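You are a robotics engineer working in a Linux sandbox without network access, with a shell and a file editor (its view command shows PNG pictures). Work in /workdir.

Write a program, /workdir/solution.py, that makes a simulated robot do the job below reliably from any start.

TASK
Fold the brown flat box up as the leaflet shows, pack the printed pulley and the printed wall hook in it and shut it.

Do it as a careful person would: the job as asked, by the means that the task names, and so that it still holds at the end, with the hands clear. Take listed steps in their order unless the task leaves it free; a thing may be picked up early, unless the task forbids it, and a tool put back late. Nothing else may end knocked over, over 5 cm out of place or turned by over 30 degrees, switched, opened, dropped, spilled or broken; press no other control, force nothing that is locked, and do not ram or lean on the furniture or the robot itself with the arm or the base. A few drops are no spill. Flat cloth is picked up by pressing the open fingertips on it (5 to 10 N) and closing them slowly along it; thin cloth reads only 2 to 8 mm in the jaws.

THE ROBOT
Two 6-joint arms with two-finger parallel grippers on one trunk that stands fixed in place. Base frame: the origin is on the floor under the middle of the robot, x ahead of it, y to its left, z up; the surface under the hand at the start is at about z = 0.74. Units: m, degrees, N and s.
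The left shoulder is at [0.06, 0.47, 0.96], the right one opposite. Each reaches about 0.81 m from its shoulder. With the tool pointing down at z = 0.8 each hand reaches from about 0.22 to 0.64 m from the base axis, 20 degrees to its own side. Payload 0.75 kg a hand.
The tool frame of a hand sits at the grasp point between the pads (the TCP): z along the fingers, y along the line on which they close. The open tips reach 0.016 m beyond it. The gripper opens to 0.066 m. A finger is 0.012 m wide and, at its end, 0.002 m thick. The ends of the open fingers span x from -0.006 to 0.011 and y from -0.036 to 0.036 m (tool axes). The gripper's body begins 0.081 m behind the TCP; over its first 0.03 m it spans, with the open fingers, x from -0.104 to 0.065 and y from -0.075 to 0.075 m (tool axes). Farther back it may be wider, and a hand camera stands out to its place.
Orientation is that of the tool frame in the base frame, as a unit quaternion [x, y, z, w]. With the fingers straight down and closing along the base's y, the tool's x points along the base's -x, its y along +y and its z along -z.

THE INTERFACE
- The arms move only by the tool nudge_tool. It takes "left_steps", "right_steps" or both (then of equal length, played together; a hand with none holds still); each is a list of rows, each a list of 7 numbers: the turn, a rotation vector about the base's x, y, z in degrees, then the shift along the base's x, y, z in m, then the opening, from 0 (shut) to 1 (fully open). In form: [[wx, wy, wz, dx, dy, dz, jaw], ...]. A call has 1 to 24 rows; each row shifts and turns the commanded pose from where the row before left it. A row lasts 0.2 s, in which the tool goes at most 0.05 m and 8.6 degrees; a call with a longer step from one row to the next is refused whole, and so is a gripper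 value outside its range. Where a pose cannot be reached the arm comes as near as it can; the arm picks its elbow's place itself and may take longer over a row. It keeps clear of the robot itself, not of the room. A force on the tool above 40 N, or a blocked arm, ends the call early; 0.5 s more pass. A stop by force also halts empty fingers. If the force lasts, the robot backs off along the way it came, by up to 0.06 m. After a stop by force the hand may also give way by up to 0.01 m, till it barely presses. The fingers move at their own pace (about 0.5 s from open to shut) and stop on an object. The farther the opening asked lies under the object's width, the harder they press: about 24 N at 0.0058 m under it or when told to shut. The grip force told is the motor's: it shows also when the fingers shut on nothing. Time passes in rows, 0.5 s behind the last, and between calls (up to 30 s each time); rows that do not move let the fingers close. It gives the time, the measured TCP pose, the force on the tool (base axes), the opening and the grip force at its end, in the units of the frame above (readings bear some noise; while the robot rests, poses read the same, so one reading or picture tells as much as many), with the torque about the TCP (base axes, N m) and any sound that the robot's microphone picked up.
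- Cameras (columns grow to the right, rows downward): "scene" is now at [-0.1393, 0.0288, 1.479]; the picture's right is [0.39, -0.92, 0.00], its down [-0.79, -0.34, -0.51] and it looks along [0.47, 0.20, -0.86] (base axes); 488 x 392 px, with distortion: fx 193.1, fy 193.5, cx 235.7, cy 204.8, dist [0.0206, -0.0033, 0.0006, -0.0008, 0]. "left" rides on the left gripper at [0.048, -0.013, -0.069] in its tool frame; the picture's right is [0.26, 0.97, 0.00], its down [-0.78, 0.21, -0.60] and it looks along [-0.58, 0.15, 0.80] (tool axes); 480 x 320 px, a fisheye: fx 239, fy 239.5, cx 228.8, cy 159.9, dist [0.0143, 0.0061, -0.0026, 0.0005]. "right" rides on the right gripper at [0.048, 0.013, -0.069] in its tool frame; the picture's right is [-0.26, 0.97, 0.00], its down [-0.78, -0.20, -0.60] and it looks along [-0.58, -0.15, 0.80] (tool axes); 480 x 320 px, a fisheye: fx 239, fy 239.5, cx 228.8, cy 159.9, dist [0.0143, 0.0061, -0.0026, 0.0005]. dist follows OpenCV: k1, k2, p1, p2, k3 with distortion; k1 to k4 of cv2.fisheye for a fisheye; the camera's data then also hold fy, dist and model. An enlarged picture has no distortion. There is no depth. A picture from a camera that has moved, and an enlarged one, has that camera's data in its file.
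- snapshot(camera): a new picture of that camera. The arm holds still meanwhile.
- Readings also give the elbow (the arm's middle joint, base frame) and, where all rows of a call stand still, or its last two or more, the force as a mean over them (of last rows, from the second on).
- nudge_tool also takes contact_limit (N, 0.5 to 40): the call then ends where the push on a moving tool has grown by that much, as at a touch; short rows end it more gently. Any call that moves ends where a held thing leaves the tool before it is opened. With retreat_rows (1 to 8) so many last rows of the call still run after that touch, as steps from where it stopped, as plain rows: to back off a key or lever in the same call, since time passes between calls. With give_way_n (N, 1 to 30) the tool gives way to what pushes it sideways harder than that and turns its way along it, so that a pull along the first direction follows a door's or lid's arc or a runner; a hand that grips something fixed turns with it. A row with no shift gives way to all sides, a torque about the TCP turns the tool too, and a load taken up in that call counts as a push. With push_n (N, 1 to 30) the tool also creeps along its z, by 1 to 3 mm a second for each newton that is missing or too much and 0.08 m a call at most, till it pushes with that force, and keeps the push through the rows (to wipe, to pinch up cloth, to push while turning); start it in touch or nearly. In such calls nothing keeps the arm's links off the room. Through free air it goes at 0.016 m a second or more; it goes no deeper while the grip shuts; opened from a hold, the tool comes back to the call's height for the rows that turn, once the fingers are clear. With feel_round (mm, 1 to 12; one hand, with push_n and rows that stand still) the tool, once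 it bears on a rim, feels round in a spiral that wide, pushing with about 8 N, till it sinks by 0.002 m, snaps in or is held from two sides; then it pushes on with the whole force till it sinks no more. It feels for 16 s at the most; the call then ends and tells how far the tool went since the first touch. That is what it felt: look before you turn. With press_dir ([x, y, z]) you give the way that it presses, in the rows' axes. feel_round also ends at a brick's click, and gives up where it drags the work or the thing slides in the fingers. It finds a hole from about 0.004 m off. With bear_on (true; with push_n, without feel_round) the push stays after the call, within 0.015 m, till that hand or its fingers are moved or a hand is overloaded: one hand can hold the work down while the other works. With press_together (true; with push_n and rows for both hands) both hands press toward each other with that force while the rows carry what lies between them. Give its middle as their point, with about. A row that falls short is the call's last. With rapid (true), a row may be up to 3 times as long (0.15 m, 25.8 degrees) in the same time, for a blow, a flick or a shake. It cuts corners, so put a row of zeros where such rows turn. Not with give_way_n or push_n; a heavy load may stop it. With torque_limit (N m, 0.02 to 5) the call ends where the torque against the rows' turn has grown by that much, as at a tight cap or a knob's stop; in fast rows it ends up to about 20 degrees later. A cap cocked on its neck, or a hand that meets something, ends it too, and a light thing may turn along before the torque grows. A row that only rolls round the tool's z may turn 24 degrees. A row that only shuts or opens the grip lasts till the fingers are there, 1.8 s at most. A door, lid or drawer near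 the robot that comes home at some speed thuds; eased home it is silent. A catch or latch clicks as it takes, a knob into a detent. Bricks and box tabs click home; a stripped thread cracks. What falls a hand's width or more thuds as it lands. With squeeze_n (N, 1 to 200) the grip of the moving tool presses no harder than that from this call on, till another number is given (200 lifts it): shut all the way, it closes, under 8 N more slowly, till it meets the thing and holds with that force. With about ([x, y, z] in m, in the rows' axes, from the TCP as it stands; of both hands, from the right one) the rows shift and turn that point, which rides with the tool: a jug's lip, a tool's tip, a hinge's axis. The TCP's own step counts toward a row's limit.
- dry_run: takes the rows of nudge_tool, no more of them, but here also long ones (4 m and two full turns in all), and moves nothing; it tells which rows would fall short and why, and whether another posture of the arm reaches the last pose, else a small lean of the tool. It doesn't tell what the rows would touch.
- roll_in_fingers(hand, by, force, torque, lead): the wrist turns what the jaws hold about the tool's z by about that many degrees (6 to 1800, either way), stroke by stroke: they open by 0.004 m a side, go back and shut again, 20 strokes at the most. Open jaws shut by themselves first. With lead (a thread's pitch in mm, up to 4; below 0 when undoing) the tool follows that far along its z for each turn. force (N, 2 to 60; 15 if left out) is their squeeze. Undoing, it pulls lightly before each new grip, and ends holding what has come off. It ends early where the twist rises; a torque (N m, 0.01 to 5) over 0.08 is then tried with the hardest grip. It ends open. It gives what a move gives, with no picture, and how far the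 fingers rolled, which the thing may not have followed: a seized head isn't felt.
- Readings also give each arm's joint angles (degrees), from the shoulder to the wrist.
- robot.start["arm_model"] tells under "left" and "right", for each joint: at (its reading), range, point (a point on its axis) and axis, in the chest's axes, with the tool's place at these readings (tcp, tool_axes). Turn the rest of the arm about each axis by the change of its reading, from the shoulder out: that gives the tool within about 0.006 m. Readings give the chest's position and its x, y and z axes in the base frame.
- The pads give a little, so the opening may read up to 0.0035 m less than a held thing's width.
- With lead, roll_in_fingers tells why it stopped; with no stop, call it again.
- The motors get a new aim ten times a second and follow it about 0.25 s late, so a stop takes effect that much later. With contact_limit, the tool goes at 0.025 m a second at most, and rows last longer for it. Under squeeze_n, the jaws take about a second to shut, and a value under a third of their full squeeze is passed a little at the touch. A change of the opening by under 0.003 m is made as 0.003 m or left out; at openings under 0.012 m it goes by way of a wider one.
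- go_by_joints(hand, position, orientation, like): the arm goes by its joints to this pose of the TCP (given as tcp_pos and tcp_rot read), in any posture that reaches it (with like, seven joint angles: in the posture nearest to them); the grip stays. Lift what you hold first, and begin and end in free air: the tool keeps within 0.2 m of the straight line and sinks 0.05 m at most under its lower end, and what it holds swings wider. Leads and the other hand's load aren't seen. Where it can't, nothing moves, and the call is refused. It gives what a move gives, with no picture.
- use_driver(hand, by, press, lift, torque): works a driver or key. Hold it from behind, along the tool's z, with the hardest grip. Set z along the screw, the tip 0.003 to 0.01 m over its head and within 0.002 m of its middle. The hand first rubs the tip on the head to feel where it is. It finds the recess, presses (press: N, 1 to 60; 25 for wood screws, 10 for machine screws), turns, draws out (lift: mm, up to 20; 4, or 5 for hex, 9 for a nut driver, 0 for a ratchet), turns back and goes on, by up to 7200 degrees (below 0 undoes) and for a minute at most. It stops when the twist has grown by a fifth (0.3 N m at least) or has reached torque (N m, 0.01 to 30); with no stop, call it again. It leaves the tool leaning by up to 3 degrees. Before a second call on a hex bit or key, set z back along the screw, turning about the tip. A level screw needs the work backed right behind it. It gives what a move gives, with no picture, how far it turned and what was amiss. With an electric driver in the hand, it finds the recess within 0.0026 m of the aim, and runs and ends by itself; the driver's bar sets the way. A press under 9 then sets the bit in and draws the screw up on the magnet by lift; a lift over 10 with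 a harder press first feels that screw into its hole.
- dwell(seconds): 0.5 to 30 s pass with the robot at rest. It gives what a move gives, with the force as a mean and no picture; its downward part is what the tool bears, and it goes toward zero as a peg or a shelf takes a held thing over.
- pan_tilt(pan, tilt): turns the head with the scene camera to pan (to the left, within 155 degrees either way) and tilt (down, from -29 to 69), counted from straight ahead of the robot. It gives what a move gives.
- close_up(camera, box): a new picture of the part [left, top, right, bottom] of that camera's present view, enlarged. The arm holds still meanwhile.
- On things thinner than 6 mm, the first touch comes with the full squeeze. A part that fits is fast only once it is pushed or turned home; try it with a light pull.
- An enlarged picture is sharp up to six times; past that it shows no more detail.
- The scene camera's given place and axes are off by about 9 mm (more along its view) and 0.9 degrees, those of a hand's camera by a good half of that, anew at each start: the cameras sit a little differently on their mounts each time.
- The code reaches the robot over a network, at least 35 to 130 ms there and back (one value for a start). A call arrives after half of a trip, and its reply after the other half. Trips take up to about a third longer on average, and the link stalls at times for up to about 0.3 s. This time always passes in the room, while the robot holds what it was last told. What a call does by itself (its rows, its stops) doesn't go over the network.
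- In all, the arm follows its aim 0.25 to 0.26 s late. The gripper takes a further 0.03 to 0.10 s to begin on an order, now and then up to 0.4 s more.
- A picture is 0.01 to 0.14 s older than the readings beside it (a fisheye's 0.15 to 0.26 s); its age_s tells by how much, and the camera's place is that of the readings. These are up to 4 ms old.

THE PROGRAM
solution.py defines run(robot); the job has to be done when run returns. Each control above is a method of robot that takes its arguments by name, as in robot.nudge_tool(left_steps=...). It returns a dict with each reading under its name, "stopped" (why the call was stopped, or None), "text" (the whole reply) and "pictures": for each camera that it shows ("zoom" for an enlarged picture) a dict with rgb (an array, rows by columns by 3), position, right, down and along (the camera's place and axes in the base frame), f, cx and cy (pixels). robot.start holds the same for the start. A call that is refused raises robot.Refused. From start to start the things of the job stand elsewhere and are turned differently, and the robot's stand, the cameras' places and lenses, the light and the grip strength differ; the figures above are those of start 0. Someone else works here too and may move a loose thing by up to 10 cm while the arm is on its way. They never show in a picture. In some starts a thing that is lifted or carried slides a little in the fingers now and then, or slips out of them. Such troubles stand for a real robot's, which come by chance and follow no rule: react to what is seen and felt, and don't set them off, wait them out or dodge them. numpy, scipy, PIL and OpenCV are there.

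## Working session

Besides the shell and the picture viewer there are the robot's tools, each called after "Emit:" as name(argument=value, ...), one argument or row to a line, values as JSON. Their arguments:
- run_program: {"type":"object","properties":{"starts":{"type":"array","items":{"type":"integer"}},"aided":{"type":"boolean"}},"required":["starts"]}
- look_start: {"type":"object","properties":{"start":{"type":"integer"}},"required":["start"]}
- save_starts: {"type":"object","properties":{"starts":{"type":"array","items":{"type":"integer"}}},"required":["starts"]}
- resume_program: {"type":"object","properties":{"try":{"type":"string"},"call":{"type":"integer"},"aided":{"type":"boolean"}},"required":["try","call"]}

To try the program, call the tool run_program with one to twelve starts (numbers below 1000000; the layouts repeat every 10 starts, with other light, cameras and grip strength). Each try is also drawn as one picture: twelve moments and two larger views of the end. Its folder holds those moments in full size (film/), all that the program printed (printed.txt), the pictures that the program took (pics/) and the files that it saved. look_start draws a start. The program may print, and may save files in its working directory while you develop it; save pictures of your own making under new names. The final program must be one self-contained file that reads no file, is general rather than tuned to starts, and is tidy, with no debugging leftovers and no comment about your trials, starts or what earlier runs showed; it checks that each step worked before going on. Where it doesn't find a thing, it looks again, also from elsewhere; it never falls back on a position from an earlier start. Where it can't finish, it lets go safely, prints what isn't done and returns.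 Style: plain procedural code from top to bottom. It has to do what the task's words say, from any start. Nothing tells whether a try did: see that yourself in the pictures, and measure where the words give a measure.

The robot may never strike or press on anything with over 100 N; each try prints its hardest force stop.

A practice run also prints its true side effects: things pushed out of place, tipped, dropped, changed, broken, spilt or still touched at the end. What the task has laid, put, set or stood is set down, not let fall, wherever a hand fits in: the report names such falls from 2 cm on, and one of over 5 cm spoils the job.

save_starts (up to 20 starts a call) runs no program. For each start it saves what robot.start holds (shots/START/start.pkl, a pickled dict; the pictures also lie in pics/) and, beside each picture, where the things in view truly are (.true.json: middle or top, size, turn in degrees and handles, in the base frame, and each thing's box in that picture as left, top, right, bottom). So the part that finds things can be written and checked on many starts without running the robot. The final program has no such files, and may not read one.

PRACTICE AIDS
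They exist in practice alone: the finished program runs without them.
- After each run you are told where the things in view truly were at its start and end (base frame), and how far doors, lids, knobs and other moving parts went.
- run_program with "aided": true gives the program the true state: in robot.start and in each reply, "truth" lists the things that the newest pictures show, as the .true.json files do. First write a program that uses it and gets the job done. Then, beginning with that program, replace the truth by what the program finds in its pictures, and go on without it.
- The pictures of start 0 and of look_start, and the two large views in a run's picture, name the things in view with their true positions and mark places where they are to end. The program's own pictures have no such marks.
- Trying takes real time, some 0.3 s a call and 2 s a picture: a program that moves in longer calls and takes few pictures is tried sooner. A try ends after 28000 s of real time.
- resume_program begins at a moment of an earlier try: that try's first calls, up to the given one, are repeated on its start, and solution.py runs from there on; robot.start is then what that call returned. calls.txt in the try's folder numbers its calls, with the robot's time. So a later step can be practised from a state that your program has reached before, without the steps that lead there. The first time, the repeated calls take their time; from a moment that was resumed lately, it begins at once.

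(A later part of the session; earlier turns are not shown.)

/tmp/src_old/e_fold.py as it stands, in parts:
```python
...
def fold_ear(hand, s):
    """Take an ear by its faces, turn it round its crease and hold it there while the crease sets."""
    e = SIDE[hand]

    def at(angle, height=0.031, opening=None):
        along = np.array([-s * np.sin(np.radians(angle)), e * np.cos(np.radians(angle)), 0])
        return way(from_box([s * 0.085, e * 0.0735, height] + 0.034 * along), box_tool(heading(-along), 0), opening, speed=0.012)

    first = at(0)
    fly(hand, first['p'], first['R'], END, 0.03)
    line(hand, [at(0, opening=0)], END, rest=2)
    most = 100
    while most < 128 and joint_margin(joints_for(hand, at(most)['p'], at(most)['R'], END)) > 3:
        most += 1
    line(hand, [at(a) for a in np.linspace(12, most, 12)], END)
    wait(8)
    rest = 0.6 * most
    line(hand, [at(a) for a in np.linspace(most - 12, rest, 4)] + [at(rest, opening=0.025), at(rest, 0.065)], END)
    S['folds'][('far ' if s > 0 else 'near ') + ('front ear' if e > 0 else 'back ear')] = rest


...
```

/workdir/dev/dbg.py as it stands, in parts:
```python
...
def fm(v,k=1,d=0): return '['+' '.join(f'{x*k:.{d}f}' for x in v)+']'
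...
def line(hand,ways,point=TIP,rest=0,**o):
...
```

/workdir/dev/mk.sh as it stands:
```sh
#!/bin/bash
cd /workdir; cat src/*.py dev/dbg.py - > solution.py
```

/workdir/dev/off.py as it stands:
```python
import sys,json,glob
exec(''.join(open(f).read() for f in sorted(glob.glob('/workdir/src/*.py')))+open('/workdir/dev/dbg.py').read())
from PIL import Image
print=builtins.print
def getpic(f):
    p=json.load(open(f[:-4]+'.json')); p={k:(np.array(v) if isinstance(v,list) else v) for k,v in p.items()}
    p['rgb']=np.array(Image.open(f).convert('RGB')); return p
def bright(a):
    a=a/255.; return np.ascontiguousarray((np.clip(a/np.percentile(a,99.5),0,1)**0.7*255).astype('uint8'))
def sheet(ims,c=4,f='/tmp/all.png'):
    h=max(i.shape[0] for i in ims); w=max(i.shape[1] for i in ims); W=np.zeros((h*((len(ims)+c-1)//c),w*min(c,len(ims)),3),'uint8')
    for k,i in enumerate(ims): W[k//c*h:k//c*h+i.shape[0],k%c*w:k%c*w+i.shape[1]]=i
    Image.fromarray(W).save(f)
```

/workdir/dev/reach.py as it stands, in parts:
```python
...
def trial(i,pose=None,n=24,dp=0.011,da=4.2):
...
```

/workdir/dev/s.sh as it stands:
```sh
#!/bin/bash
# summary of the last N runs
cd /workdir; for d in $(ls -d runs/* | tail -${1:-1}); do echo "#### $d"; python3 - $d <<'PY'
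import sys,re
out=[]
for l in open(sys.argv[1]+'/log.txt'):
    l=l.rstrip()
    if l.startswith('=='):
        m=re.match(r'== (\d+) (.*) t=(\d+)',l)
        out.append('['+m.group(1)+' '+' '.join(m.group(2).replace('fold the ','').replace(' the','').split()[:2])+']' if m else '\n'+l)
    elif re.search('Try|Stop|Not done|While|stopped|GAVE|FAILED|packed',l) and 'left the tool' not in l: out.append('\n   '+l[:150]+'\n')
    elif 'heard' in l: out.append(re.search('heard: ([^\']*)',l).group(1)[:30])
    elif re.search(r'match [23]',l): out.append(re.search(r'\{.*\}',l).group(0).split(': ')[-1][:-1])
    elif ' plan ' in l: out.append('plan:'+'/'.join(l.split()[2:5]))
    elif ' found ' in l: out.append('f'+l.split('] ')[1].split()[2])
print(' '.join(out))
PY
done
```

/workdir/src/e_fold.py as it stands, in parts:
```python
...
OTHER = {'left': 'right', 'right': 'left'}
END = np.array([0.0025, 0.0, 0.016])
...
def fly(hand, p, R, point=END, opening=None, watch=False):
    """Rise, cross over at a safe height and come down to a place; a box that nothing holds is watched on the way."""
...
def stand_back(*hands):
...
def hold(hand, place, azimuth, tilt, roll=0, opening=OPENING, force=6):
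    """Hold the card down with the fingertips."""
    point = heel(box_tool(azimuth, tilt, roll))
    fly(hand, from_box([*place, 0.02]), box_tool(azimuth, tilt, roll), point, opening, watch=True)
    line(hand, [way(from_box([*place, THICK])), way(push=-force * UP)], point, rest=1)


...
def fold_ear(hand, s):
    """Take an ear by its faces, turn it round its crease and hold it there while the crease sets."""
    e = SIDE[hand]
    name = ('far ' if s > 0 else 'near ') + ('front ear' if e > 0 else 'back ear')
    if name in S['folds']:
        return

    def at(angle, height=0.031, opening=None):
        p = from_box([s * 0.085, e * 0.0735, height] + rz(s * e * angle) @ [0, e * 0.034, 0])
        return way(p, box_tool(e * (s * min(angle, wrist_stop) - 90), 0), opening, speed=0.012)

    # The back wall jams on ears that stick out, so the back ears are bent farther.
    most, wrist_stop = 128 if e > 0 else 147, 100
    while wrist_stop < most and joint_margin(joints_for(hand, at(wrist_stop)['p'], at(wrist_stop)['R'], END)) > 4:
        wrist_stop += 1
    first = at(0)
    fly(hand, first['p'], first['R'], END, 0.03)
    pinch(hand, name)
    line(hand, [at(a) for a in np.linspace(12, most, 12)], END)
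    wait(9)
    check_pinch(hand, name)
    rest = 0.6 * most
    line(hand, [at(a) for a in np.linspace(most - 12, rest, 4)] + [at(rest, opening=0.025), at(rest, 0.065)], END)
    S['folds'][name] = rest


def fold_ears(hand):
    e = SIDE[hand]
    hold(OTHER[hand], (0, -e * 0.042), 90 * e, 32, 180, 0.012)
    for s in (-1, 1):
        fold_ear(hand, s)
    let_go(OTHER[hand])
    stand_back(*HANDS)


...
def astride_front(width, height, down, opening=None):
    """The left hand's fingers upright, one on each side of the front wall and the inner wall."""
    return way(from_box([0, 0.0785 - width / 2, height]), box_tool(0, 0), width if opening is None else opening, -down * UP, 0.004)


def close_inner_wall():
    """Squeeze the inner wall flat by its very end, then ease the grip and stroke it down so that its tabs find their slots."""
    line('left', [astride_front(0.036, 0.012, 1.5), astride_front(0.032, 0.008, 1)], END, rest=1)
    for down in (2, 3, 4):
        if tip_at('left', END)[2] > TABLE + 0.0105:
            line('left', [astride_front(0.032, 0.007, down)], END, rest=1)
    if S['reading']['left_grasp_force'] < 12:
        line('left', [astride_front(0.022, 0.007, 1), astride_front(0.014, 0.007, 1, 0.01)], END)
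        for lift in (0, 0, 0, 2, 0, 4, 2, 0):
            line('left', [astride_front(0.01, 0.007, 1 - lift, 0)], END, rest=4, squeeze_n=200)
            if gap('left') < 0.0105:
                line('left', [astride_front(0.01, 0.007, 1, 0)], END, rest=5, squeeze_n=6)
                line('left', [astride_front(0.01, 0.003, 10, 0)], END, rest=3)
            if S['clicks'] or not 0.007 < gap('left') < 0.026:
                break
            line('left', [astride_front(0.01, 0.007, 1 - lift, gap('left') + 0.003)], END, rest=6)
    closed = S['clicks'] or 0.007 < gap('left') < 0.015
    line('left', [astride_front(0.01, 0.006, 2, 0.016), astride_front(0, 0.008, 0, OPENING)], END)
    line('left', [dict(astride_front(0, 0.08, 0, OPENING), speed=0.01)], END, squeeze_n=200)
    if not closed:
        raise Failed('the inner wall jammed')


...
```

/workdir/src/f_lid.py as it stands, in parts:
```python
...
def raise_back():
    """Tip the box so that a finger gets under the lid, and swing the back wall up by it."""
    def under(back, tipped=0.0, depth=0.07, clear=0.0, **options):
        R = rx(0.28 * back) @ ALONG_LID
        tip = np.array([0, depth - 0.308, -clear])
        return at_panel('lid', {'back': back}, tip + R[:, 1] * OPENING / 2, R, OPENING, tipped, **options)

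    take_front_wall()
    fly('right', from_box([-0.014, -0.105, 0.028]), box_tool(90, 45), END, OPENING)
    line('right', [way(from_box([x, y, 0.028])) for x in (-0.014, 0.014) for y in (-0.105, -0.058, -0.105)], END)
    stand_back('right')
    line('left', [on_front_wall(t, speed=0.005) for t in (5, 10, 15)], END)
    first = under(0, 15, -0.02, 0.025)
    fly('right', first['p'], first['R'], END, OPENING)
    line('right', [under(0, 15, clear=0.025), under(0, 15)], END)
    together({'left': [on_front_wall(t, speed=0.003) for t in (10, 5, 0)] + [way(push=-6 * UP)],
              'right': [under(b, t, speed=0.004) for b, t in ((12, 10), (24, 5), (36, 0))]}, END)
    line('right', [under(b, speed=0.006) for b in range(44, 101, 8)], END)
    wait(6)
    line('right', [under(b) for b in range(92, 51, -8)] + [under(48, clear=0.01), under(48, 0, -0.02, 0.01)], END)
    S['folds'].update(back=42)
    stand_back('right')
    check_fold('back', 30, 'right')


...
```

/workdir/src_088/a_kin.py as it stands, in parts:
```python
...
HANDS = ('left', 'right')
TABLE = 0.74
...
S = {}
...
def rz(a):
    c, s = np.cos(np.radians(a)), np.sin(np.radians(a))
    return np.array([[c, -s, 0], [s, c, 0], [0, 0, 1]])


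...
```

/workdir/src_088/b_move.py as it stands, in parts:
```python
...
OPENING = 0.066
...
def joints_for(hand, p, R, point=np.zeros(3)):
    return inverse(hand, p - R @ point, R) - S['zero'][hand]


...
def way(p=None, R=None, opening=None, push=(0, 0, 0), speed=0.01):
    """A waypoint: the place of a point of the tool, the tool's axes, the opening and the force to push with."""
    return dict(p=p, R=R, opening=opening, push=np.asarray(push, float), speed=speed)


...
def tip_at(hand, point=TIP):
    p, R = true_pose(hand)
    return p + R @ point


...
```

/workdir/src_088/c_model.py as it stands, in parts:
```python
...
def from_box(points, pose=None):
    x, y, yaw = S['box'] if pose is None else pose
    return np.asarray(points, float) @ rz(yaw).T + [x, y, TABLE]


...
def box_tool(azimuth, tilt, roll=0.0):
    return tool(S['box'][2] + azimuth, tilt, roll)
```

```bash
cd /workdir; dev/s.sh 6 | cut -c1-420
```

```text
#### runs/094_start11
[40 near side] 97 [100 far side] 81 [145 back ears] [168 front ears] [206 front wall] 54 [237 lock front] click, click 94 94 [285 back wall] 10 [314 far wing] 
   Trying to fold the far wing in: the box could not be moved into reach.
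 
   Trying to fold the far wing in: the box could not be moved into reach.
 
   Trying to fold the far wing in: the box could not be moved into reach.
 110 [394 near wing] 
   Trying to fold the near wing in: the box could not be moved into reach.
 
   Trying to fold the near wing in: the box could not be moved into reach.
 
   Trying to fold the near wing in: the near wing is not between the fingers.
 
   Trying to fold the near wing in: the near wing is not between the fingers.
 
   Not done: fold the near wing in, fold the flap in, pack the pulley, pack the wall hook, shut the lid.
 
== end 473 t=840 box [-10 9 1] 2/0 sN=89 sF=89 fN=90 fF=90 bN=81 bF=88 F=89 T=86 I=93 B=3 L=44 wF=92 P=-8
#### runs/094_start13
[40 near side] 127 [85 far side] 83 [130 back ears] [153 front ears] [206 front wall] 54 [248 lock front] 
   Trying to lock the front wall: the inner wall jammed.
 click, click 92 90 [328 back wall] 0 [357 far wing] 96 [378 near wing] 132 [399 flap in] 58 [411 pack pulley] f0.96 plan:left/10/0 f0.95 [435 pack wall] f0.92 plan:right/10/0 f0.93 plan:right/30/180 f0.90 plan:right/10/0 f0.89 [479 shut lid] 
   The box is folded, packed and shut.
 
== end 519 t=1012 box [-4 25 1] 0/0 sN=90 sF=90 fN=90 fF=90 bN=90 bF=90 F=90 T=89 I=91 B=88 L=94 wN=92 wF=95 P=84
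#### runs/094_start14
[40 near side] 143 [118 far side] 
      ! 140 ['stopped in row 9 (right hand): the force on the tool passed its limit at 40 N (the readings are from after the stop); the commanded pose is
 
   Trying to fold the far side up: a move ended early: stopped in row 9 (right hand): the force on the tool passed its limit at 40 N (the readings are fr
 81 [175 back ears] [198 front ears] [236 front wall] 54 [267 lock front] click, click 92 92 [310 back wall] 0 [339 far wing] 98 [360 near wing] 140 [381 flap in] 58 [393 pack pulley] f0.95 plan:left/35/0 f0.95 plan:left/10/0 f0.93 [430 pack wall] f0.91 plan:right/25/0 f0.91 plan:right/10/0 f0.90 [462 shut lid] 
   The box is folded, packed and shut.
 
== end 502 t=1008 box [1 0 1] 1/0 sN=90 sF=90 fN=90 fF=90 bN=90 bF=90 F=90 T=90 I=90 B=88 L=95 wN=93 wF=94 P=83
#### runs/094_start15
[40 near side] 121 [96 far side] 81 [152 back ears] [175 front ears] [213 front wall] 54 [244 lock front] click, click 92 92 [298 back wall] 0 [327 far wing] 92 [351 near wing] 100 [374 flap in] 50 [386 pack pulley] f0.96 plan:left/30/0 f0.96 plan:left/0/0 f0.95 [423 pack wall] f0.92 plan:right/35/0 f0.91 plan:right/10/0 f0.90 [455 shut lid] 
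   The box is folded, packed and shut.
 
== end 495 t=1029 box [-2 25 1] 1/0 sN=90 sF=90 fN=90 fF=90 bN=89 bF=89 F=89 T=90 I=90 B=88 L=94 wN=92 wF=91 P=85
#### runs/094_start16
[40 near side] 115 [85 far side] 83 [141 back ears] [164 front ears] [202 front wall] 54 [233 lock front] click, click 92 92 [277 back wall] 0 [306 far wing] 92 [327 near wing] 124 [350 flap in] 56 [362 pack pulley] f0.95 plan:left/30/0 f0.96 plan:left/0/0 f0.94 [399 pack wall] f0.90 plan:right/0/180 f0.88 [419 shut lid] 
   The box is folded, packed and shut.
 
== end 459 t=924 box [2 7 1] -2/0 sN=90 sF=90 fN=90 fF=90 bN=90 bF=90 F=89 T=90 I=89 B=88 L=95 wN=94 wF=88 P=85
#### runs/094_start17
[40 near side] 81 [100 far side] 83 [145 back ears] [168 front ears] [206 front wall] 54 [237 lock front] click, click 92 92 [283 back wall] 0 [312 far wing] 94 [335 near wing] 124 [356 flap in] 56 [368 pack pulley] f0.94 plan:left/35/0 f0.94 plan:left/10/0 f0.81 [405 pack wall] f0.90 plan:right/40/0 f0.91 plan:right/30/0 f0.90 plan:right/10/0 f0.88 [450 shut lid] 
   The box is folded, packed and shut.
 
== end 490 t=952 box [-2 28 1] 1/0 sN=90 sF=90 fN=90 fF=90 bN=90 bF=90 F=89 T=90 I=91 B=88 L=94 wN=93 wF=93 P=84
```

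```bash
cd /workdir && awk '/fold the back wall/{f=1} /fold the far wing/{f=0} f' runs/094_start11/log.txt | grep -v rise | cut -c1-210; echo; awk '/fold the back ears/{f=1} /fold the front ears/{f=0} f' runs/094_start11/log.txt | grep -v rise | cut -c1-150; echo; awk '/fold the back wall/{f=1} /fold the far wing/{f=0} f' runs/094_start13/log.txt | grep -v rise | cut -c1-210
```

```text
== 285 fold the back wall up t=513 box [-8 6 2] 0/0 sN=89 sF=89 fN=90 fF=90 bN=87 bF=88 F=89 T=90 I=90
286   match 1 [8.5 -5.3 -0.4] {} 0.92
286 located [0.424 0.068 -0.222] None box [-6 5 2] 0/0 sN=89 sF=89 fN=90 fF=90 bN=87 bF=88 F=89 T=90 I=90 t=513
288   match 1 [7.2 -5.1 -0.2] {} 0.91
290   match 1 [7.2 -5.1 -0.2] {} 0.90
291 take_front_wall:4 l [-0 71 20] e [-0 -2 0] F [1 -2 4] g39.6/0 box [-6 5 2] 0/0
292 pinch:2 l [-0 71 19] e [-0 -2 -1] F [-7 5 4] g8.4/30 box [-6 4 2] 0/0
293 take_front_wall:6 l [-0 72 19] e [-0 -2 -1] F [6 -5 16] g8.4/30 box [-6 4 2] 0/0
294 carry_box:7 l [1 75 18] e [1 2 -2] F [8 -9 14] g8.4/30 box [-4 8 2] 1/0
295   match 1 [8.5 -4.5 -1.0] {} 0.90
295 located [0.401 0.023 5.288] None box [-6 6 2] 1/0 sN=89 sF=89 fN=90 fF=90 bN=87 bF=88 F=90 T=90 I=91 t=524
298 raise_back:9 r [13 -106 27] e [-1 -1 -1] F [13 8 -10] g65.7/0 box [-6 6 1] 1/0 bN=78
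301 raise_back:11 l [-1 79 18] e [-1 0 -2] F [11 -12 -7] g8.4/30 box [-5 11 21] 1/15
304 raise_back:14 r [-1 -221 111] e [-1 -2 -3] F [13 0 -10] g65.7/0 box [-5 11 22] 1/15
305 raise_back:15 l [1 75 19] e [1 1 -1] F [-6 9 13] r [1 -197 122] e [1 -4 -2] F [-2 -3 -9] box [-4 7 5] 2/3 L=18
307 raise_back:17 r [2 -22 170] e [2 -3 -1] F [-17 -18 -4] g65.7/0 box [-5 8 4] 1/2 L=94
310 raise_back:19 r [1 -235 207] e [1 -0 -1] F [-1 1 -9] g65.7/0 box [-5 8 1] 1/0 bN=81 B=6 L=50
314   match 2 [9.2 -15.2 -5.5] {'back': 40, 'lid': 10} 0.33

== 145 fold the back ears in t=225 box [-8 2 2] -1/0 sN=79 sF=76
146   match 1 [7.4 -5.8 -0.7] {} 0.90
146 located [0.413 -0.056 -13.467] None box [-7 4 2] 0/0 sN=79 sF=76 t=225
148   match 1 [7.9 -6.3 -0.9] {} 0.88
150   match 1 [7.9 -5.3 -0.9] {} 0.90
151 hold:4 l [1 41 2] e [1 -1 -1] F [-8 4 15] g12.3/0 box [-7 4 1] 0/0
154 pinch:2 r [-84 -109 26] e [1 -1 -5] F [-3 -8 0] g2.1/31 box [-8 4 1] 0/0 sN=88
155 fold_ear:18 r [-64 -45 27] e [3 -0 -4] F [0 -4 -1] g1.8/30 box [-8 3 2] 1/0 bN=147
157 fold_ear:22 r [-50 -75 62] e [1 -0 -3] F [-1 -2 -9] g24.9/0 box [-9 2 1] 0/0 sN=80 bN=88
161 pinch:2 r [83 -107 29] e [-2 0 -2] F [-1 1 9] g2.1/30 box [-8 3 1] 1/0 sF=87
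162 fold_ear:18 r [65 -46 30] e [-2 -1 -1] F [-16 -19 4] g1.8/30 box [-7 3 1] 1/0 sF=90 bF=148
164 fold_ear:22 r [52 -76 62] e [1 -2 -3] F [-2 -2 -7] g24.9/0 box [-7 3 1] 2/0 sF=77 bF=88

== 328 fold the back wall up t=584 box [-5 -0 2] -0/0 sN=89 sF=89 fN=90 fF=90 bN=82 bF=87 F=89 T=90 I=89
329   match 1 [5.1 2.6 0.1] {} 0.93
329 located [0.420 0.064 1.373] None box [-3 -3 2] -0/0 sN=89 sF=89 fN=90 fF=90 bN=82 bF=87 F=89 T=90 I=89 t=584
331   match 1 [4.0 2.6 0.4] {} 0.92
333   match 1 [4.0 2.6 0.4] {} 0.91
334 take_front_wall:4 l [1 74 19] e [1 0 -1] F [3 -2 5] g40.1/0 box [-3 -3 2] -0/0
335 pinch:2 l [-0 74 16] e [-0 1 -4] F [-3 4 4] g8.4/33 box [-3 -3 1] -0/0 sN=89 sF=89 bF=87
336 take_front_wall:6 l [-0 74 16] e [-0 1 -4] F [-7 6 10] g8.4/33 box [-3 -3 1] -0/0
337 carry_box:7 l [-0 76 16] e [-0 2 -4] F [5 -5 12] g8.4/33 box [-3 -1 1] 0/0
338   match 1 [5.5 3.0 0.0] {} 0.93
338 located [0.400 0.022 5.411] None box [-3 -2 1] -0/0 sN=89 sF=89 fN=90 fF=90 bN=82 bF=87 F=90 T=91 I=90 t=596
341 raise_back:9 r [15 -105 25] e [1 0 -3] F [13 8 -9] g66.0/0 box [-3 -2 1] -0/0
344 raise_back:11 l [0 79 19] e [0 -0 -2] F [11 -14 -8] g8.4/33 box [-3 1 22] -0/14
347 raise_back:14 r [-1 -219 112] e [-1 -0 -2] F [12 -0 -10] g66.0/0 box [-2 2 23] -0/14
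348 raise_back:15 l [-0 75 16] e [-0 2 -4] F [-1 4 13] r [-0 -194 122] e [-0 -0 -3] F [-1 -1 -10] box [-2 -1 4] 1/2 L=11
350 raise_back:17 r [0 -21 170] e [0 -2 -1] F [-17 -18 -3] g66.0/0 box [-2 -1 3] 1/1 B=89 L=14
353 raise_back:19 r [-1 -235 208] e [-1 0 0] F [-1 1 -8] g66.0/0 box [-2 -1 2] 1/0 bN=86 B=43 L=4
357   match 2 [2.2 15.7 0.2] {'back': 42, 'lid': 0} 0.46
```

```bash
cd /workdir && for f in $(grep -l "fold the back wall up" runs/*/log.txt); do echo "$f $(grep -m1 '== .*fold the back wall' $f | grep -o 'bN=[0-9]* bF=[0-9]*') | $(awk '/== .*fold the back wall/{f=1} /== .*fold the far wing/{f=0} f' $f | grep raise_back | grep -oE ' (bN|bF|B|L)=[-0-9]*' | tr -d '\n' | cut -c1-110) | max $(grep 'fold_ear:1[0-9] r' $f | grep -oE 'b[NF]=[0-9]*' | tr '\n' ' ')"; done
```

```text
runs/046_start6/log.txt  |  | max bN= bN=128 bF= bF=128 
runs/049_start0/log.txt bN=76 bF=74 |  B=3 L=2 B=13 L=103 B=-0 L=55 | max bN= bN=128 bF=130 
runs/049_start2/log.txt  |  | max 
runs/049_start6/log.txt bN=69 bF=64 |  B=7 L=108 B=-0 L=58 | max bN=128 bF=128 
runs/050_start0/log.txt  |  | max bN=145 bF=149 
runs/050_start2/log.txt bN=86 bF=84 |  bF=87 L=-3 L=0 B=90 L=10 B=43 L=0 | max bN=144 bF= bF=146 
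runs/050_start6/log.txt  |  | max bN=147 bF= bF=147 
runs/060_start1/log.txt  |  | max bN=146 bF=147 
runs/060_start3/log.txt bN=80 bF=87 |  bN=81 bF=88 B=83 L=22 bN=85 B=40 L=9 | max bN=136 bF= bF=147 
runs/060_start4/log.txt bN=82 bF=84 |  bN=85 bF=87 B=90 L=10 B=43 L=0 | max bN=143 bF=146 
runs/060_start5/log.txt bN=85 bF=86 |  bN=88 bF=88 B=90 L=10 B=43 L=0 | max bN=147 bF=146 
runs/060_start7/log.txt bN=83 bF=84 |  bN=87 bF=88 B=90 L=10 B=43 L=0 | max bN=146 bF=148 
runs/060_start8/log.txt bN=85 bF=86 |  bN=88 B=90 L=10 bN=86 B=43 L=0 | max bN=144 bF=147 
runs/060_start9/log.txt  |  | max 
runs/062_start4/log.txt bN=82 bF=84 |  bN=85 bF=87 bN=89 B=90 L=10 bN=87 B=43 L=0 | max 
runs/074_start0/log.txt bN=73 bF=84 |  bN=85 bF=88 bN=89 B=90 L=10 B=43 L=0 | max bN=144 bF=148 
runs/074_start1/log.txt bN=76 bF=79 |  bN=86 bF=88 B=90 L=10 bN=88 B=43 L=0 | max bN=147 bF=148 
runs/074_start3/log.txt bN=68 bF=82 |  bN=82 bF=88 B=88 L=13 bN=86 B=42 L=4 | max bN=138 bF=147 
runs/074_start4/log.txt bN=73 bF=79 |  bN=80 bF=87 L=43 bN=84 B=32 L=20 | max bN=139 bF=146 
runs/074_start5/log.txt bN=75 bF=77 |  bN=87 bF=87 B=90 L=10 B=43 L=0 | max bN=147 bF=146 
runs/074_start6/log.txt bN=79 bF=82 |  bN=84 bF=88 B=90 L=11 bN=87 B=43 L=0 | max bN=146 bF=148 
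runs/074_start7/log.txt  |  | max bN=146 bF=149 
runs/074_start9/log.txt bN=73 bF=82 |  bN=81 bF=88 B=88 L=13 bN=86 B=43 L=4 | max bN=142 bF=147 
runs/088_start0/log.txt bN=87 bF=87 |  L=12 B=90 B=43 L=0 | max bN=146 bF=148 
runs/088_start1/log.txt  |  | max bN=147 bF=148 
runs/088_start3/log.txt  |  | max bN=140 bF=148 
runs/088_start4/log.txt  |  | max bN=142 bF=147 
runs/088_start5/log.txt  |  | max bN=146 bF=147 
runs/088_start6/log.txt  |  | max bN=146 bF=146 
runs/088_start7/log.txt  |  | max bN=146 bF=149 
runs/088_start9/log.txt bN=83 bF=87 |  B=-2 L=12 B=90 bN=86 B=43 L=0 | max bN=141 bF=147 
runs/094_start11/log.txt bN=87 bF=88 |  bN=78 L=18 L=94 bN=81 B=6 L=50 | max bN=147 bF=148 
runs/094_start13/log.txt bN=82 bF=87 |  L=11 B=89 L=14 bN=86 B=43 L=4 | max bN=138 bF=147 
runs/094_start14/log.txt bN=83 bF=87 |  L=12 B=90 bN=86 B=43 L=0 | max bN=140 bF=147 
runs/094_start15/log.txt bN=86 bF=88 |  bN=85 L=12 B=90 bN=87 B=43 L=0 | max bN=146 bF=148 
runs/094_start16/log.txt bN=87 bF=88 |  L=11 B=90 B=43 L=0 | max bN=147 bF=148 
runs/094_start17/log.txt bN=86 bF=87 |  L=12 B=90 L=10 B=43 L=0 | max bN=145 bF=146 
```

```bash
cd /workdir && cat > /tmp/r.py <<'EOF'
exec(open('/workdir/dev/off.py').read())
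S.update(zero={h:np.zeros(6) for h in HANDS})
for pose in ((0.413,-0.055,-12),(0.413,-0.055,-25),(0.413,-0.055,0)):
  S['box']=np.array(pose)
  for s in (-1,1):
    e=-1
    for roll in (0,180):
        out=[]
        for a in (0,76,152):
            p=from_box([s*0.085,e*0.0735,0.031]+rz(s*e*a)@[0,e*0.034,0]); R=box_tool(e*(s*a-90),0,roll)
            q=joints_for('right',p,R,END); out.append(fm(q[[0,1,2,5]]))
        print(pose,s,roll,*out)
EOF
python3 /tmp/r.py
```

```text
(0.413, -0.055, -12) -1 0 [53 29 105 -25] [51 34 96 -103] [54 37 88 -176]
(0.413, -0.055, -12) -1 180 [53 28 106 155] [50 34 96 76] [54 38 87 4]
(0.413, -0.055, -12) 1 0 [35 43 77 -43] [40 43 78 38] [41 50 63 115]
(0.413, -0.055, -12) 1 180 [35 43 78 137] [40 42 79 -142] [41 51 62 -65]
(0.413, -0.055, -25) -1 0 [57 30 102 -8] [54 34 94 -87] [56 39 85 -161]
(0.413, -0.055, -25) -1 180 [57 30 103 172] [53 34 94 92] [56 40 83 19]
(0.413, -0.055, -25) 1 0 [36 38 87 -29] [41 40 84 52] [41 46 71 128]
(0.413, -0.055, -25) 1 180 [36 38 88 151] [41 39 85 -128] [41 47 70 -52]
(0.413, -0.055, 0) -1 0 [49 28 106 -41] [48 34 96 -118] [53 36 91 171]
(0.413, -0.055, 0) -1 180 [49 28 107 139] [48 34 95 62] [53 37 89 -9]
(0.413, -0.055, 0) 1 0 [35 49 66 -55] [39 47 70 25] [41 54 55 103]
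(0.413, -0.055, 0) 1 180 [35 48 68 125] [40 46 72 -154] [42 55 54 -76]
```

```bash
cd /workdir && python3 - <<'EOF'
def sub(f,a,b,n=1):
    s=open(f).read(); assert s.count(a)>=1,(f,a); open(f,'w').write(s.replace(a,b) if n==0 else s.replace(a,b,n))
sub('src/e_fold.py',"128 if e > 0 else 147, 100","128 if e > 0 else 151, 100")
sub('src/e_fold.py',"END)) > 4:","END)) > 3:")
sub('src/f_lid.py',"""    fly('right', from_box([-0.014, -0.105, 0.028]), box_tool(90, 45), END, OPENING)
    line('right', [way(from_box([x, y, 0.028])) for x in (-0.014, 0.014) for y in (-0.105, -0.058, -0.105)], END)
    stand_back('right')
""","")
EOF
cat > /tmp/r.py <<'EOF'
import sys; sys.argv=sys.argv[:1]
exec(open('/workdir/dev/reach.py').read())
for pose in ((0.413,-0.055,-12),(0.413,-0.055,-19),(0.418,-0.05,-19),(0.418,-0.045,-22)):
    print(pose, 'wing corner x %.3f'%from_box([-0.116,-0.246,0],pose)[0])
    print(trial(1,pose,n=12)); print(trial(2,pose,n=12,dp=0.02,da=6))
EOF
python3 /tmp/r.py
```

```text
(0.413, -0.055, -12) wing corner x 0.248
1 far side up bad 0/12 body 111 ('let_go', 3) low 24 | r j2 pry:12 2; r j2 pry:13 3; r j2 pry:11 6; r j2 fold_side:13 11
2 back ears in bad 0/12 body 39 ('fold_ear', 16) low 13 | r j6 fold_ear:18 2; r j6 fold_ear:22 2; l j2 hold:4 5; l j2 let_go:3 5
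(0.413, -0.055, -19) wing corner x 0.223
1 far side up bad 0/12 body 112 ('fold_side', 14) low 24 | r j2 pry:12 6; l j2 hold:4 7; r j2 pry:13 7; l j2 let_go:3 7
2 back ears in bad 1/12 body 39 ('fold_ear', 16) low 12 | l j2 hold:4 -0; l j2 let_go:3 0; r j6 fold_ear:18 2; l j2 hold:3 3
(0.418, -0.05, -19) wing corner x 0.228
1 far side up bad 0/12 body 122 ('fold_side', 14) low 24 | r j2 pry:12 5; r j2 pry:13 6; l j2 hold:4 7; l j2 let_go:3 8
2 back ears in bad 1/12 body 39 ('fold_ear', 16) low 12 | l j2 hold:4 -1; l j2 let_go:3 -1; l j2 hold:3 2; r j6 fold_ear:18 2
(0.418, -0.045, -22) wing corner x 0.218
1 far side up bad 0/12 body 119 ('fold_side', 14) low 24 | r j2 pry:12 5; r j2 pry:13 6; l j2 hold:4 6; l j2 let_go:3 6
2 back ears in bad 2/12 body 39 ('fold_ear', 18) low 13 | l j2 hold:4 -4; l j2 let_go:3 -3; l j2 hold:3 -0; r j6 fold_ear:18 2
```

```bash
cd /workdir && python3 - <<'EOF'
def sub(f,a,b,n=1):
    s=open(f).read(); assert s.count(a)>=1,(f,a); open(f,'w').write(s.replace(a,b) if n==0 else s.replace(a,b,n))
sub('src/e_fold.py',"hold(OTHER[hand], (0, -e * 0.042), 90 * e","hold(OTHER[hand], (0, -0.042 if e > 0 else 0.056), 90 * e")
sub('src/h_run.py',"(0.413, -0.055, -12)","(0.418, -0.05, -18)",0)
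EOF
python3 dev/reach.py 1 2; awk '/== .*lock the front/{f=1} /fold the back wall/{f=0} f' runs/094_start13/log.txt | grep -vE "rise|match" | cut -c1-150 | head -50; sed -n '/== 118/,/Trying/p' runs/094_start14/log.txt | grep -v match | cut -c1-200 | tail -8
```

```text
1 far side up bad 0/24 body 119 ('fold_side', 14) low 24 | r j2 pry:12 3; r j2 pry:13 4; r j2 pry:11 8; l j2 hold:4 8
2 back ears in bad 0/24 body 39 ('fold_ear', 16) low 14 | r j6 fold_ear:18 2; r j6 fold_ear:22 3; l j2 hold:4 5; l j2 let_go:3 5
== 248 lock the front wall t=452 box [-5 -3 1] -0/0 sN=77 sF=77 fN=78 fF=78 bN=81 bF=87 F=54 T=18 I=18
249 located [0.424 0.072 0.486] None box [-3 -3 1] -0/0 sN=77 sF=77 fN=78 fF=78 bN=81 bF=87 F=54 T=18 I=18 t=452
254 roll_inner_wall:17 r [-0 -78 47] e [-0 -1 -2] F [-9 -6 16] g64.8/0 box [-2 -3 1] -0/0 sN=77 sF=78 F=52
255 bear_on_back_ears:2 r [1 -74 42] e [1 1 -1] F [-6 -5 17] g52.8/0 box [-2 -3 1] -0/0 sN=84 sF=84 fN=82 fF=82 bN=86 bF=92 F=50
258 roll_inner_wall:21 l [1 99 70] e [1 0 0] F [-9 6 6] g51.8/0 box [-2 -3 1] -0/0 fN=87 fF=87 F=76
259 bear_on_back_ears:2 r [0 -73 40] e [0 2 -0] F [-7 -5 16] g48.0/0 box [-2 -3 1] -0/0 sN=88 sF=87
260 roll_inner_wall:24 l [1 62 37] e [1 2 -4] F [-11 10 7] g52.1/0 box [-2 -3 1] -0/0 fN=90 fF=90 bF=93 F=90 T=63 I=38
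261 bear_on_back_ears:2 r [1 -73 44] e [1 2 -0] F [5 5 -9] g49.9/0 box [-2 -3 1] -0/0 bN=82 bF=88
262 roll_inner_wall:30 l [1 60 29] e [1 1 -4] F [-10 10 6] g48.2/1 box [-3 1 1] -0/0 T=76
263 roll_inner_wall:30 l [0 63 27] e [0 3 -4] F [-11 12 7] g42.2/1 box [-3 3 1] -0/0 sF=89 T=84
264 roll_inner_wall:30 l [-0 65 24] e [-0 3 -4] F [-12 12 6] g39.4/1 box [-3 3 1] -0/0 sN=90 T=92
265 roll_inner_wall:31 l [1 65 20] e [1 1 -3] F [-12 12 7] g35.3/2 box [-3 1 1] -0/0 T=97 I=41
266 close_inner_wall:2 l [-0 65 3] e [-0 2 -5] F [5 -6 6] g33.1/8 box [-4 -1 4] -0/2 F=86 T=64 I=80 B=-2
267 close_inner_wall:7 l [-1 72 3] e [-1 0 -4] F [13 -14 -6] g29.5/29 box [-4 5 3] -0/1 T=44 I=103
268 close_inner_wall:9 l [-1 74 3] e [-1 1 -4] F [12 -12 -6] g29.0/28 box [-4 7 3] -0/1 T=42 I=105
269 close_inner_wall:17 l [-1 79 5] e [-1 1 -3] F [14 -12 -6] g65.8/0 box [-4 7 1] -0/0 sN=80 sF=79 fN=81 fF=80 F=54 T=44 I=58 B=-0
270 close_inner_wall:18 l [2 80 77] e [2 1 -3] F [-1 0 -9] g65.8/0 box [-3 4 1] -0/0
Trying to lock the front wall: the inner wall jammed.
271 back_off:6 r [2 -31 51] e [2 3 7] F [3 2 -5] g65.8/0 box [-3 4 1] -0/0
272 back_off:7 r [3 -79 77] e [1 -0 -2] F [13 10 -9] g65.8/0 box [-3 4 1] -0/0 bF=85
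275 back_off:6 l [3 79 82] e [3 0 1] F [3 -2 -6] g65.8/0 box [-3 4 1] -0/0
276 back_off:7 l [5 79 134] e [-0 0 -2] F [-1 1 -8] g65.8/0 box [-3 4 1] -0/0
278 located [0.424 0.070 0.601] None box [-3 -3 1] -1/0 sN=80 sF=79 fN=80 fF=80 bN=82 bF=85 F=54 T=44 I=58 t=503
283 roll_inner_wall:17 r [-0 -78 45] e [-0 -1 -4] F [-5 -5 14] g64.8/0 box [-3 -3 1] -1/0 F=52
284 bear_on_back_ears:2 r [0 -76 41] e [0 -1 -2] F [-10 -9 20] g52.8/0 box [-3 -3 1] -1/0 sN=87 sF=85 fN=85 fF=83 bF=87
287 roll_inner_wall:21 l [0 81 50] e [0 2 -1] F [-2 3 -8] g50.9/1 box [-3 -3 1] -1/0 fF=85 bN=85 F=60
288 bear_on_back_ears:2 r [0 -75 39] e [0 -0 -1] F [-7 -7 18] g48.0/0 box [-3 -3 2] -1/0 sN=90 sF=88 fN=88 fF=87
289 roll_inner_wall:24 l [1 60 38] e [1 0 -0] F [-11 10 4] g39.6/0 box [-3 -3 1] -1/0 fN=90 fF=90 bF=88 F=90 T=50
290 bear_on_back_ears:2 r [-0 -74 41] e [-0 1 -3] F [-0 -1 -8] g49.9/0 box [-3 -9 1] -1/0 sN=86 sF=86 bN=82 F=81 T=55 I=60
291 roll_inner_wall:30 l [-1 61 30] e [-1 2 -4] F [-11 9 4] g47.8/1 box [-3 -6 1] -1/0 I=70
292 roll_inner_wall:30 l [-2 61 25] e [-2 1 -5] F [-11 10 4] g44.9/0 box [-3 -2 1] -1/0 sN=88 sF=88 F=84 T=57 I=72
293 roll_inner_wall:30 l [-2 64 23] e [-2 2 -5] F [-12 12 5] g38.6/1 box [-3 0 1] 0/0 F=86 T=60 I=76
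294 roll_inner_wall:31 l [-2 65 18] e [-2 2 -4] F [-11 11 4] g34.8/0 box [-3 0 1] 0/0 F=87 T=66 I=79
295 close_inner_wall:2 l [-1 65 5] e [-1 2 -3] F [4 -4 6] g30.2/2 box [-3 -2 1] 0/0 I=87
   ! 296 ['stopped in row 4 (left hand): the held thing left the tool; the commanded pose is now the measured one']
297 close_inner_wall:7 l [-1 73 4] e [-1 1 -3] F [15 -14 -7] g9.1/6 box [-4 -4 2] -1/0 F=90 T=71 I=109
298 close_inner_wall:9 l [-1 75 4] e [-1 1 -3] F [13 -13 -1] g8.2/26 box [-4 -2 2] -1/0 T=73 I=107
299 close_inner_wall:11 l [-1 75 4] e [-1 2 -3] F [11 -11 -1] g8.9/9 box [-4 -2 2] -1/0
300 close_inner_wall:12 l [-1 76 2] e [-1 2 -1] F [3 -3 24] g8.9/6 box [-4 -1 1] -1/0 T=75 I=105
301 close_inner_wall:15 l [1 74 7] e [1 1 0] F [-2 2 -7] g13.0/0 box [-3 -1 1] -1/0
302 close_inner_wall:9 l [3 72 10] e [3 -1 3] F [3 -2 -5] g8.9/9 box [-2 -4 4] -1/0
303 close_inner_wall:11 l [4 72 10] e [4 -2 3] F [10 -10 -4] g8.9/7 box [-1 -5 4] -1/1
304 close_inner_wall:12 l [1 74 2] e [1 1 -1] F [1 -1 21] g9.1/7 box [-3 -3 1] 0/0 T=77 I=103
305 close_inner_wall:15 l [1 74 7] e [1 1 0] F [3 -2 -7] g12.0/0 box [-5 -2 2] 0/0
306 close_inner_wall:9 l [1 74 8] e [1 0 1] F [3 -2 -0] g8.4/22 box [-4 -3 2] 0/0
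307 close_inner_wall:11 l [1 74 8] e [1 0 1] F [3 -4 -0] g8.4/21 box [-4 -3 3] 0/0
   ! 308 ['heard: click, click']
308 close_inner_wall:12 l [2 74 5] e [2 0 2] F [6 -5 24] g8.4/21 box [-4 -3 1] 0/0 T=80 I=100
309 close_inner_wall:17 l [-0 78 7] e [-0 -1 -1] F [12 -13 -8] g66.0/0 box [-5 -2 1] 0/0
310 close_inner_wall:18 l [-0 80 79] e [-0 1 -1] F [-1 1 -10] g66.0/0 box [-5 -2 1] 0/0
129 shift_box:14 l [-57 113 2] e [1 2 -1] F [18 -5 3] r [-52 -289 4] e [1 0 1] F [12 9 2] box [-46 -37 2] 2/0
130 shift_box:16 l [-0 150 17] e [1 -0 -5] F [-1 1 -8] r [-1 -250 24] e [0 1 0] F [-1 -2 -10] box [8 2 2] 1/0
131 rise:2 l [4 148 104] e [0 1 -6] F [-0 1 -8] g8.6/0 box [8 2 2] 1/0
132 rise:2 r [3 -246 110] e [-0 2 -0] F [-1 -1 -9] g8.0/0 box [8 2 2] 1/0
134 located [0.418 -0.053 -11.572] None box [3 -1 2] 1/0 sN=78 t=216
139 pry:12 r [101 -55 2] e [-1 -0 -0] F [-18 -22 27] g64.8/0 box [3 -1 2] 1/0
   ! 140 ['stopped in row 9 (right hand): the force on the tool passed its limit at 40 N (the readings are from after the stop); the commanded pose is now the measured one']
Trying to fold the far side up: a move ended early: stopped in row 9 (right hand): the force on the tool passed its limit at 40 N (the readings are from after the stop); the commanded pose is now the 
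```

```bash
cd /workdir && python3 - <<'EOF'
def sub(f,a,b,n=1):
    s=open(f).read(); assert s.count(a)>=1,(f,a); open(f,'w').write(s.replace(a,b) if n==0 else s.replace(a,b,n))
sub('src/e_fold.py',"""    line('left', [astride_front(0.036, 0.012, 1.5), astride_front(0.032, 0.008, 1)], END, rest=1)
    for down in (2, 3, 4):
        if tip_at('left', END)[2] > TABLE + 0.0105:
            line('left', [astride_front(0.032, 0.007, down)], END, rest=1)
""","""    line('left', [astride_front(0.036, 0.016, 1.5), astride_front(0.030, 0.012, 1)], END, rest=1)
    for height, down in ((0.009, 1), (0.008, 2), (0.007, 3), (0.007, 4)):
        if tip_at('left', END)[2] > TABLE + 0.011:
            line('left', [astride_front(0.029, height, down)], END, rest=1)
""")
EOF
dev/mk.sh </dev/null
```

```text
(no output)
```

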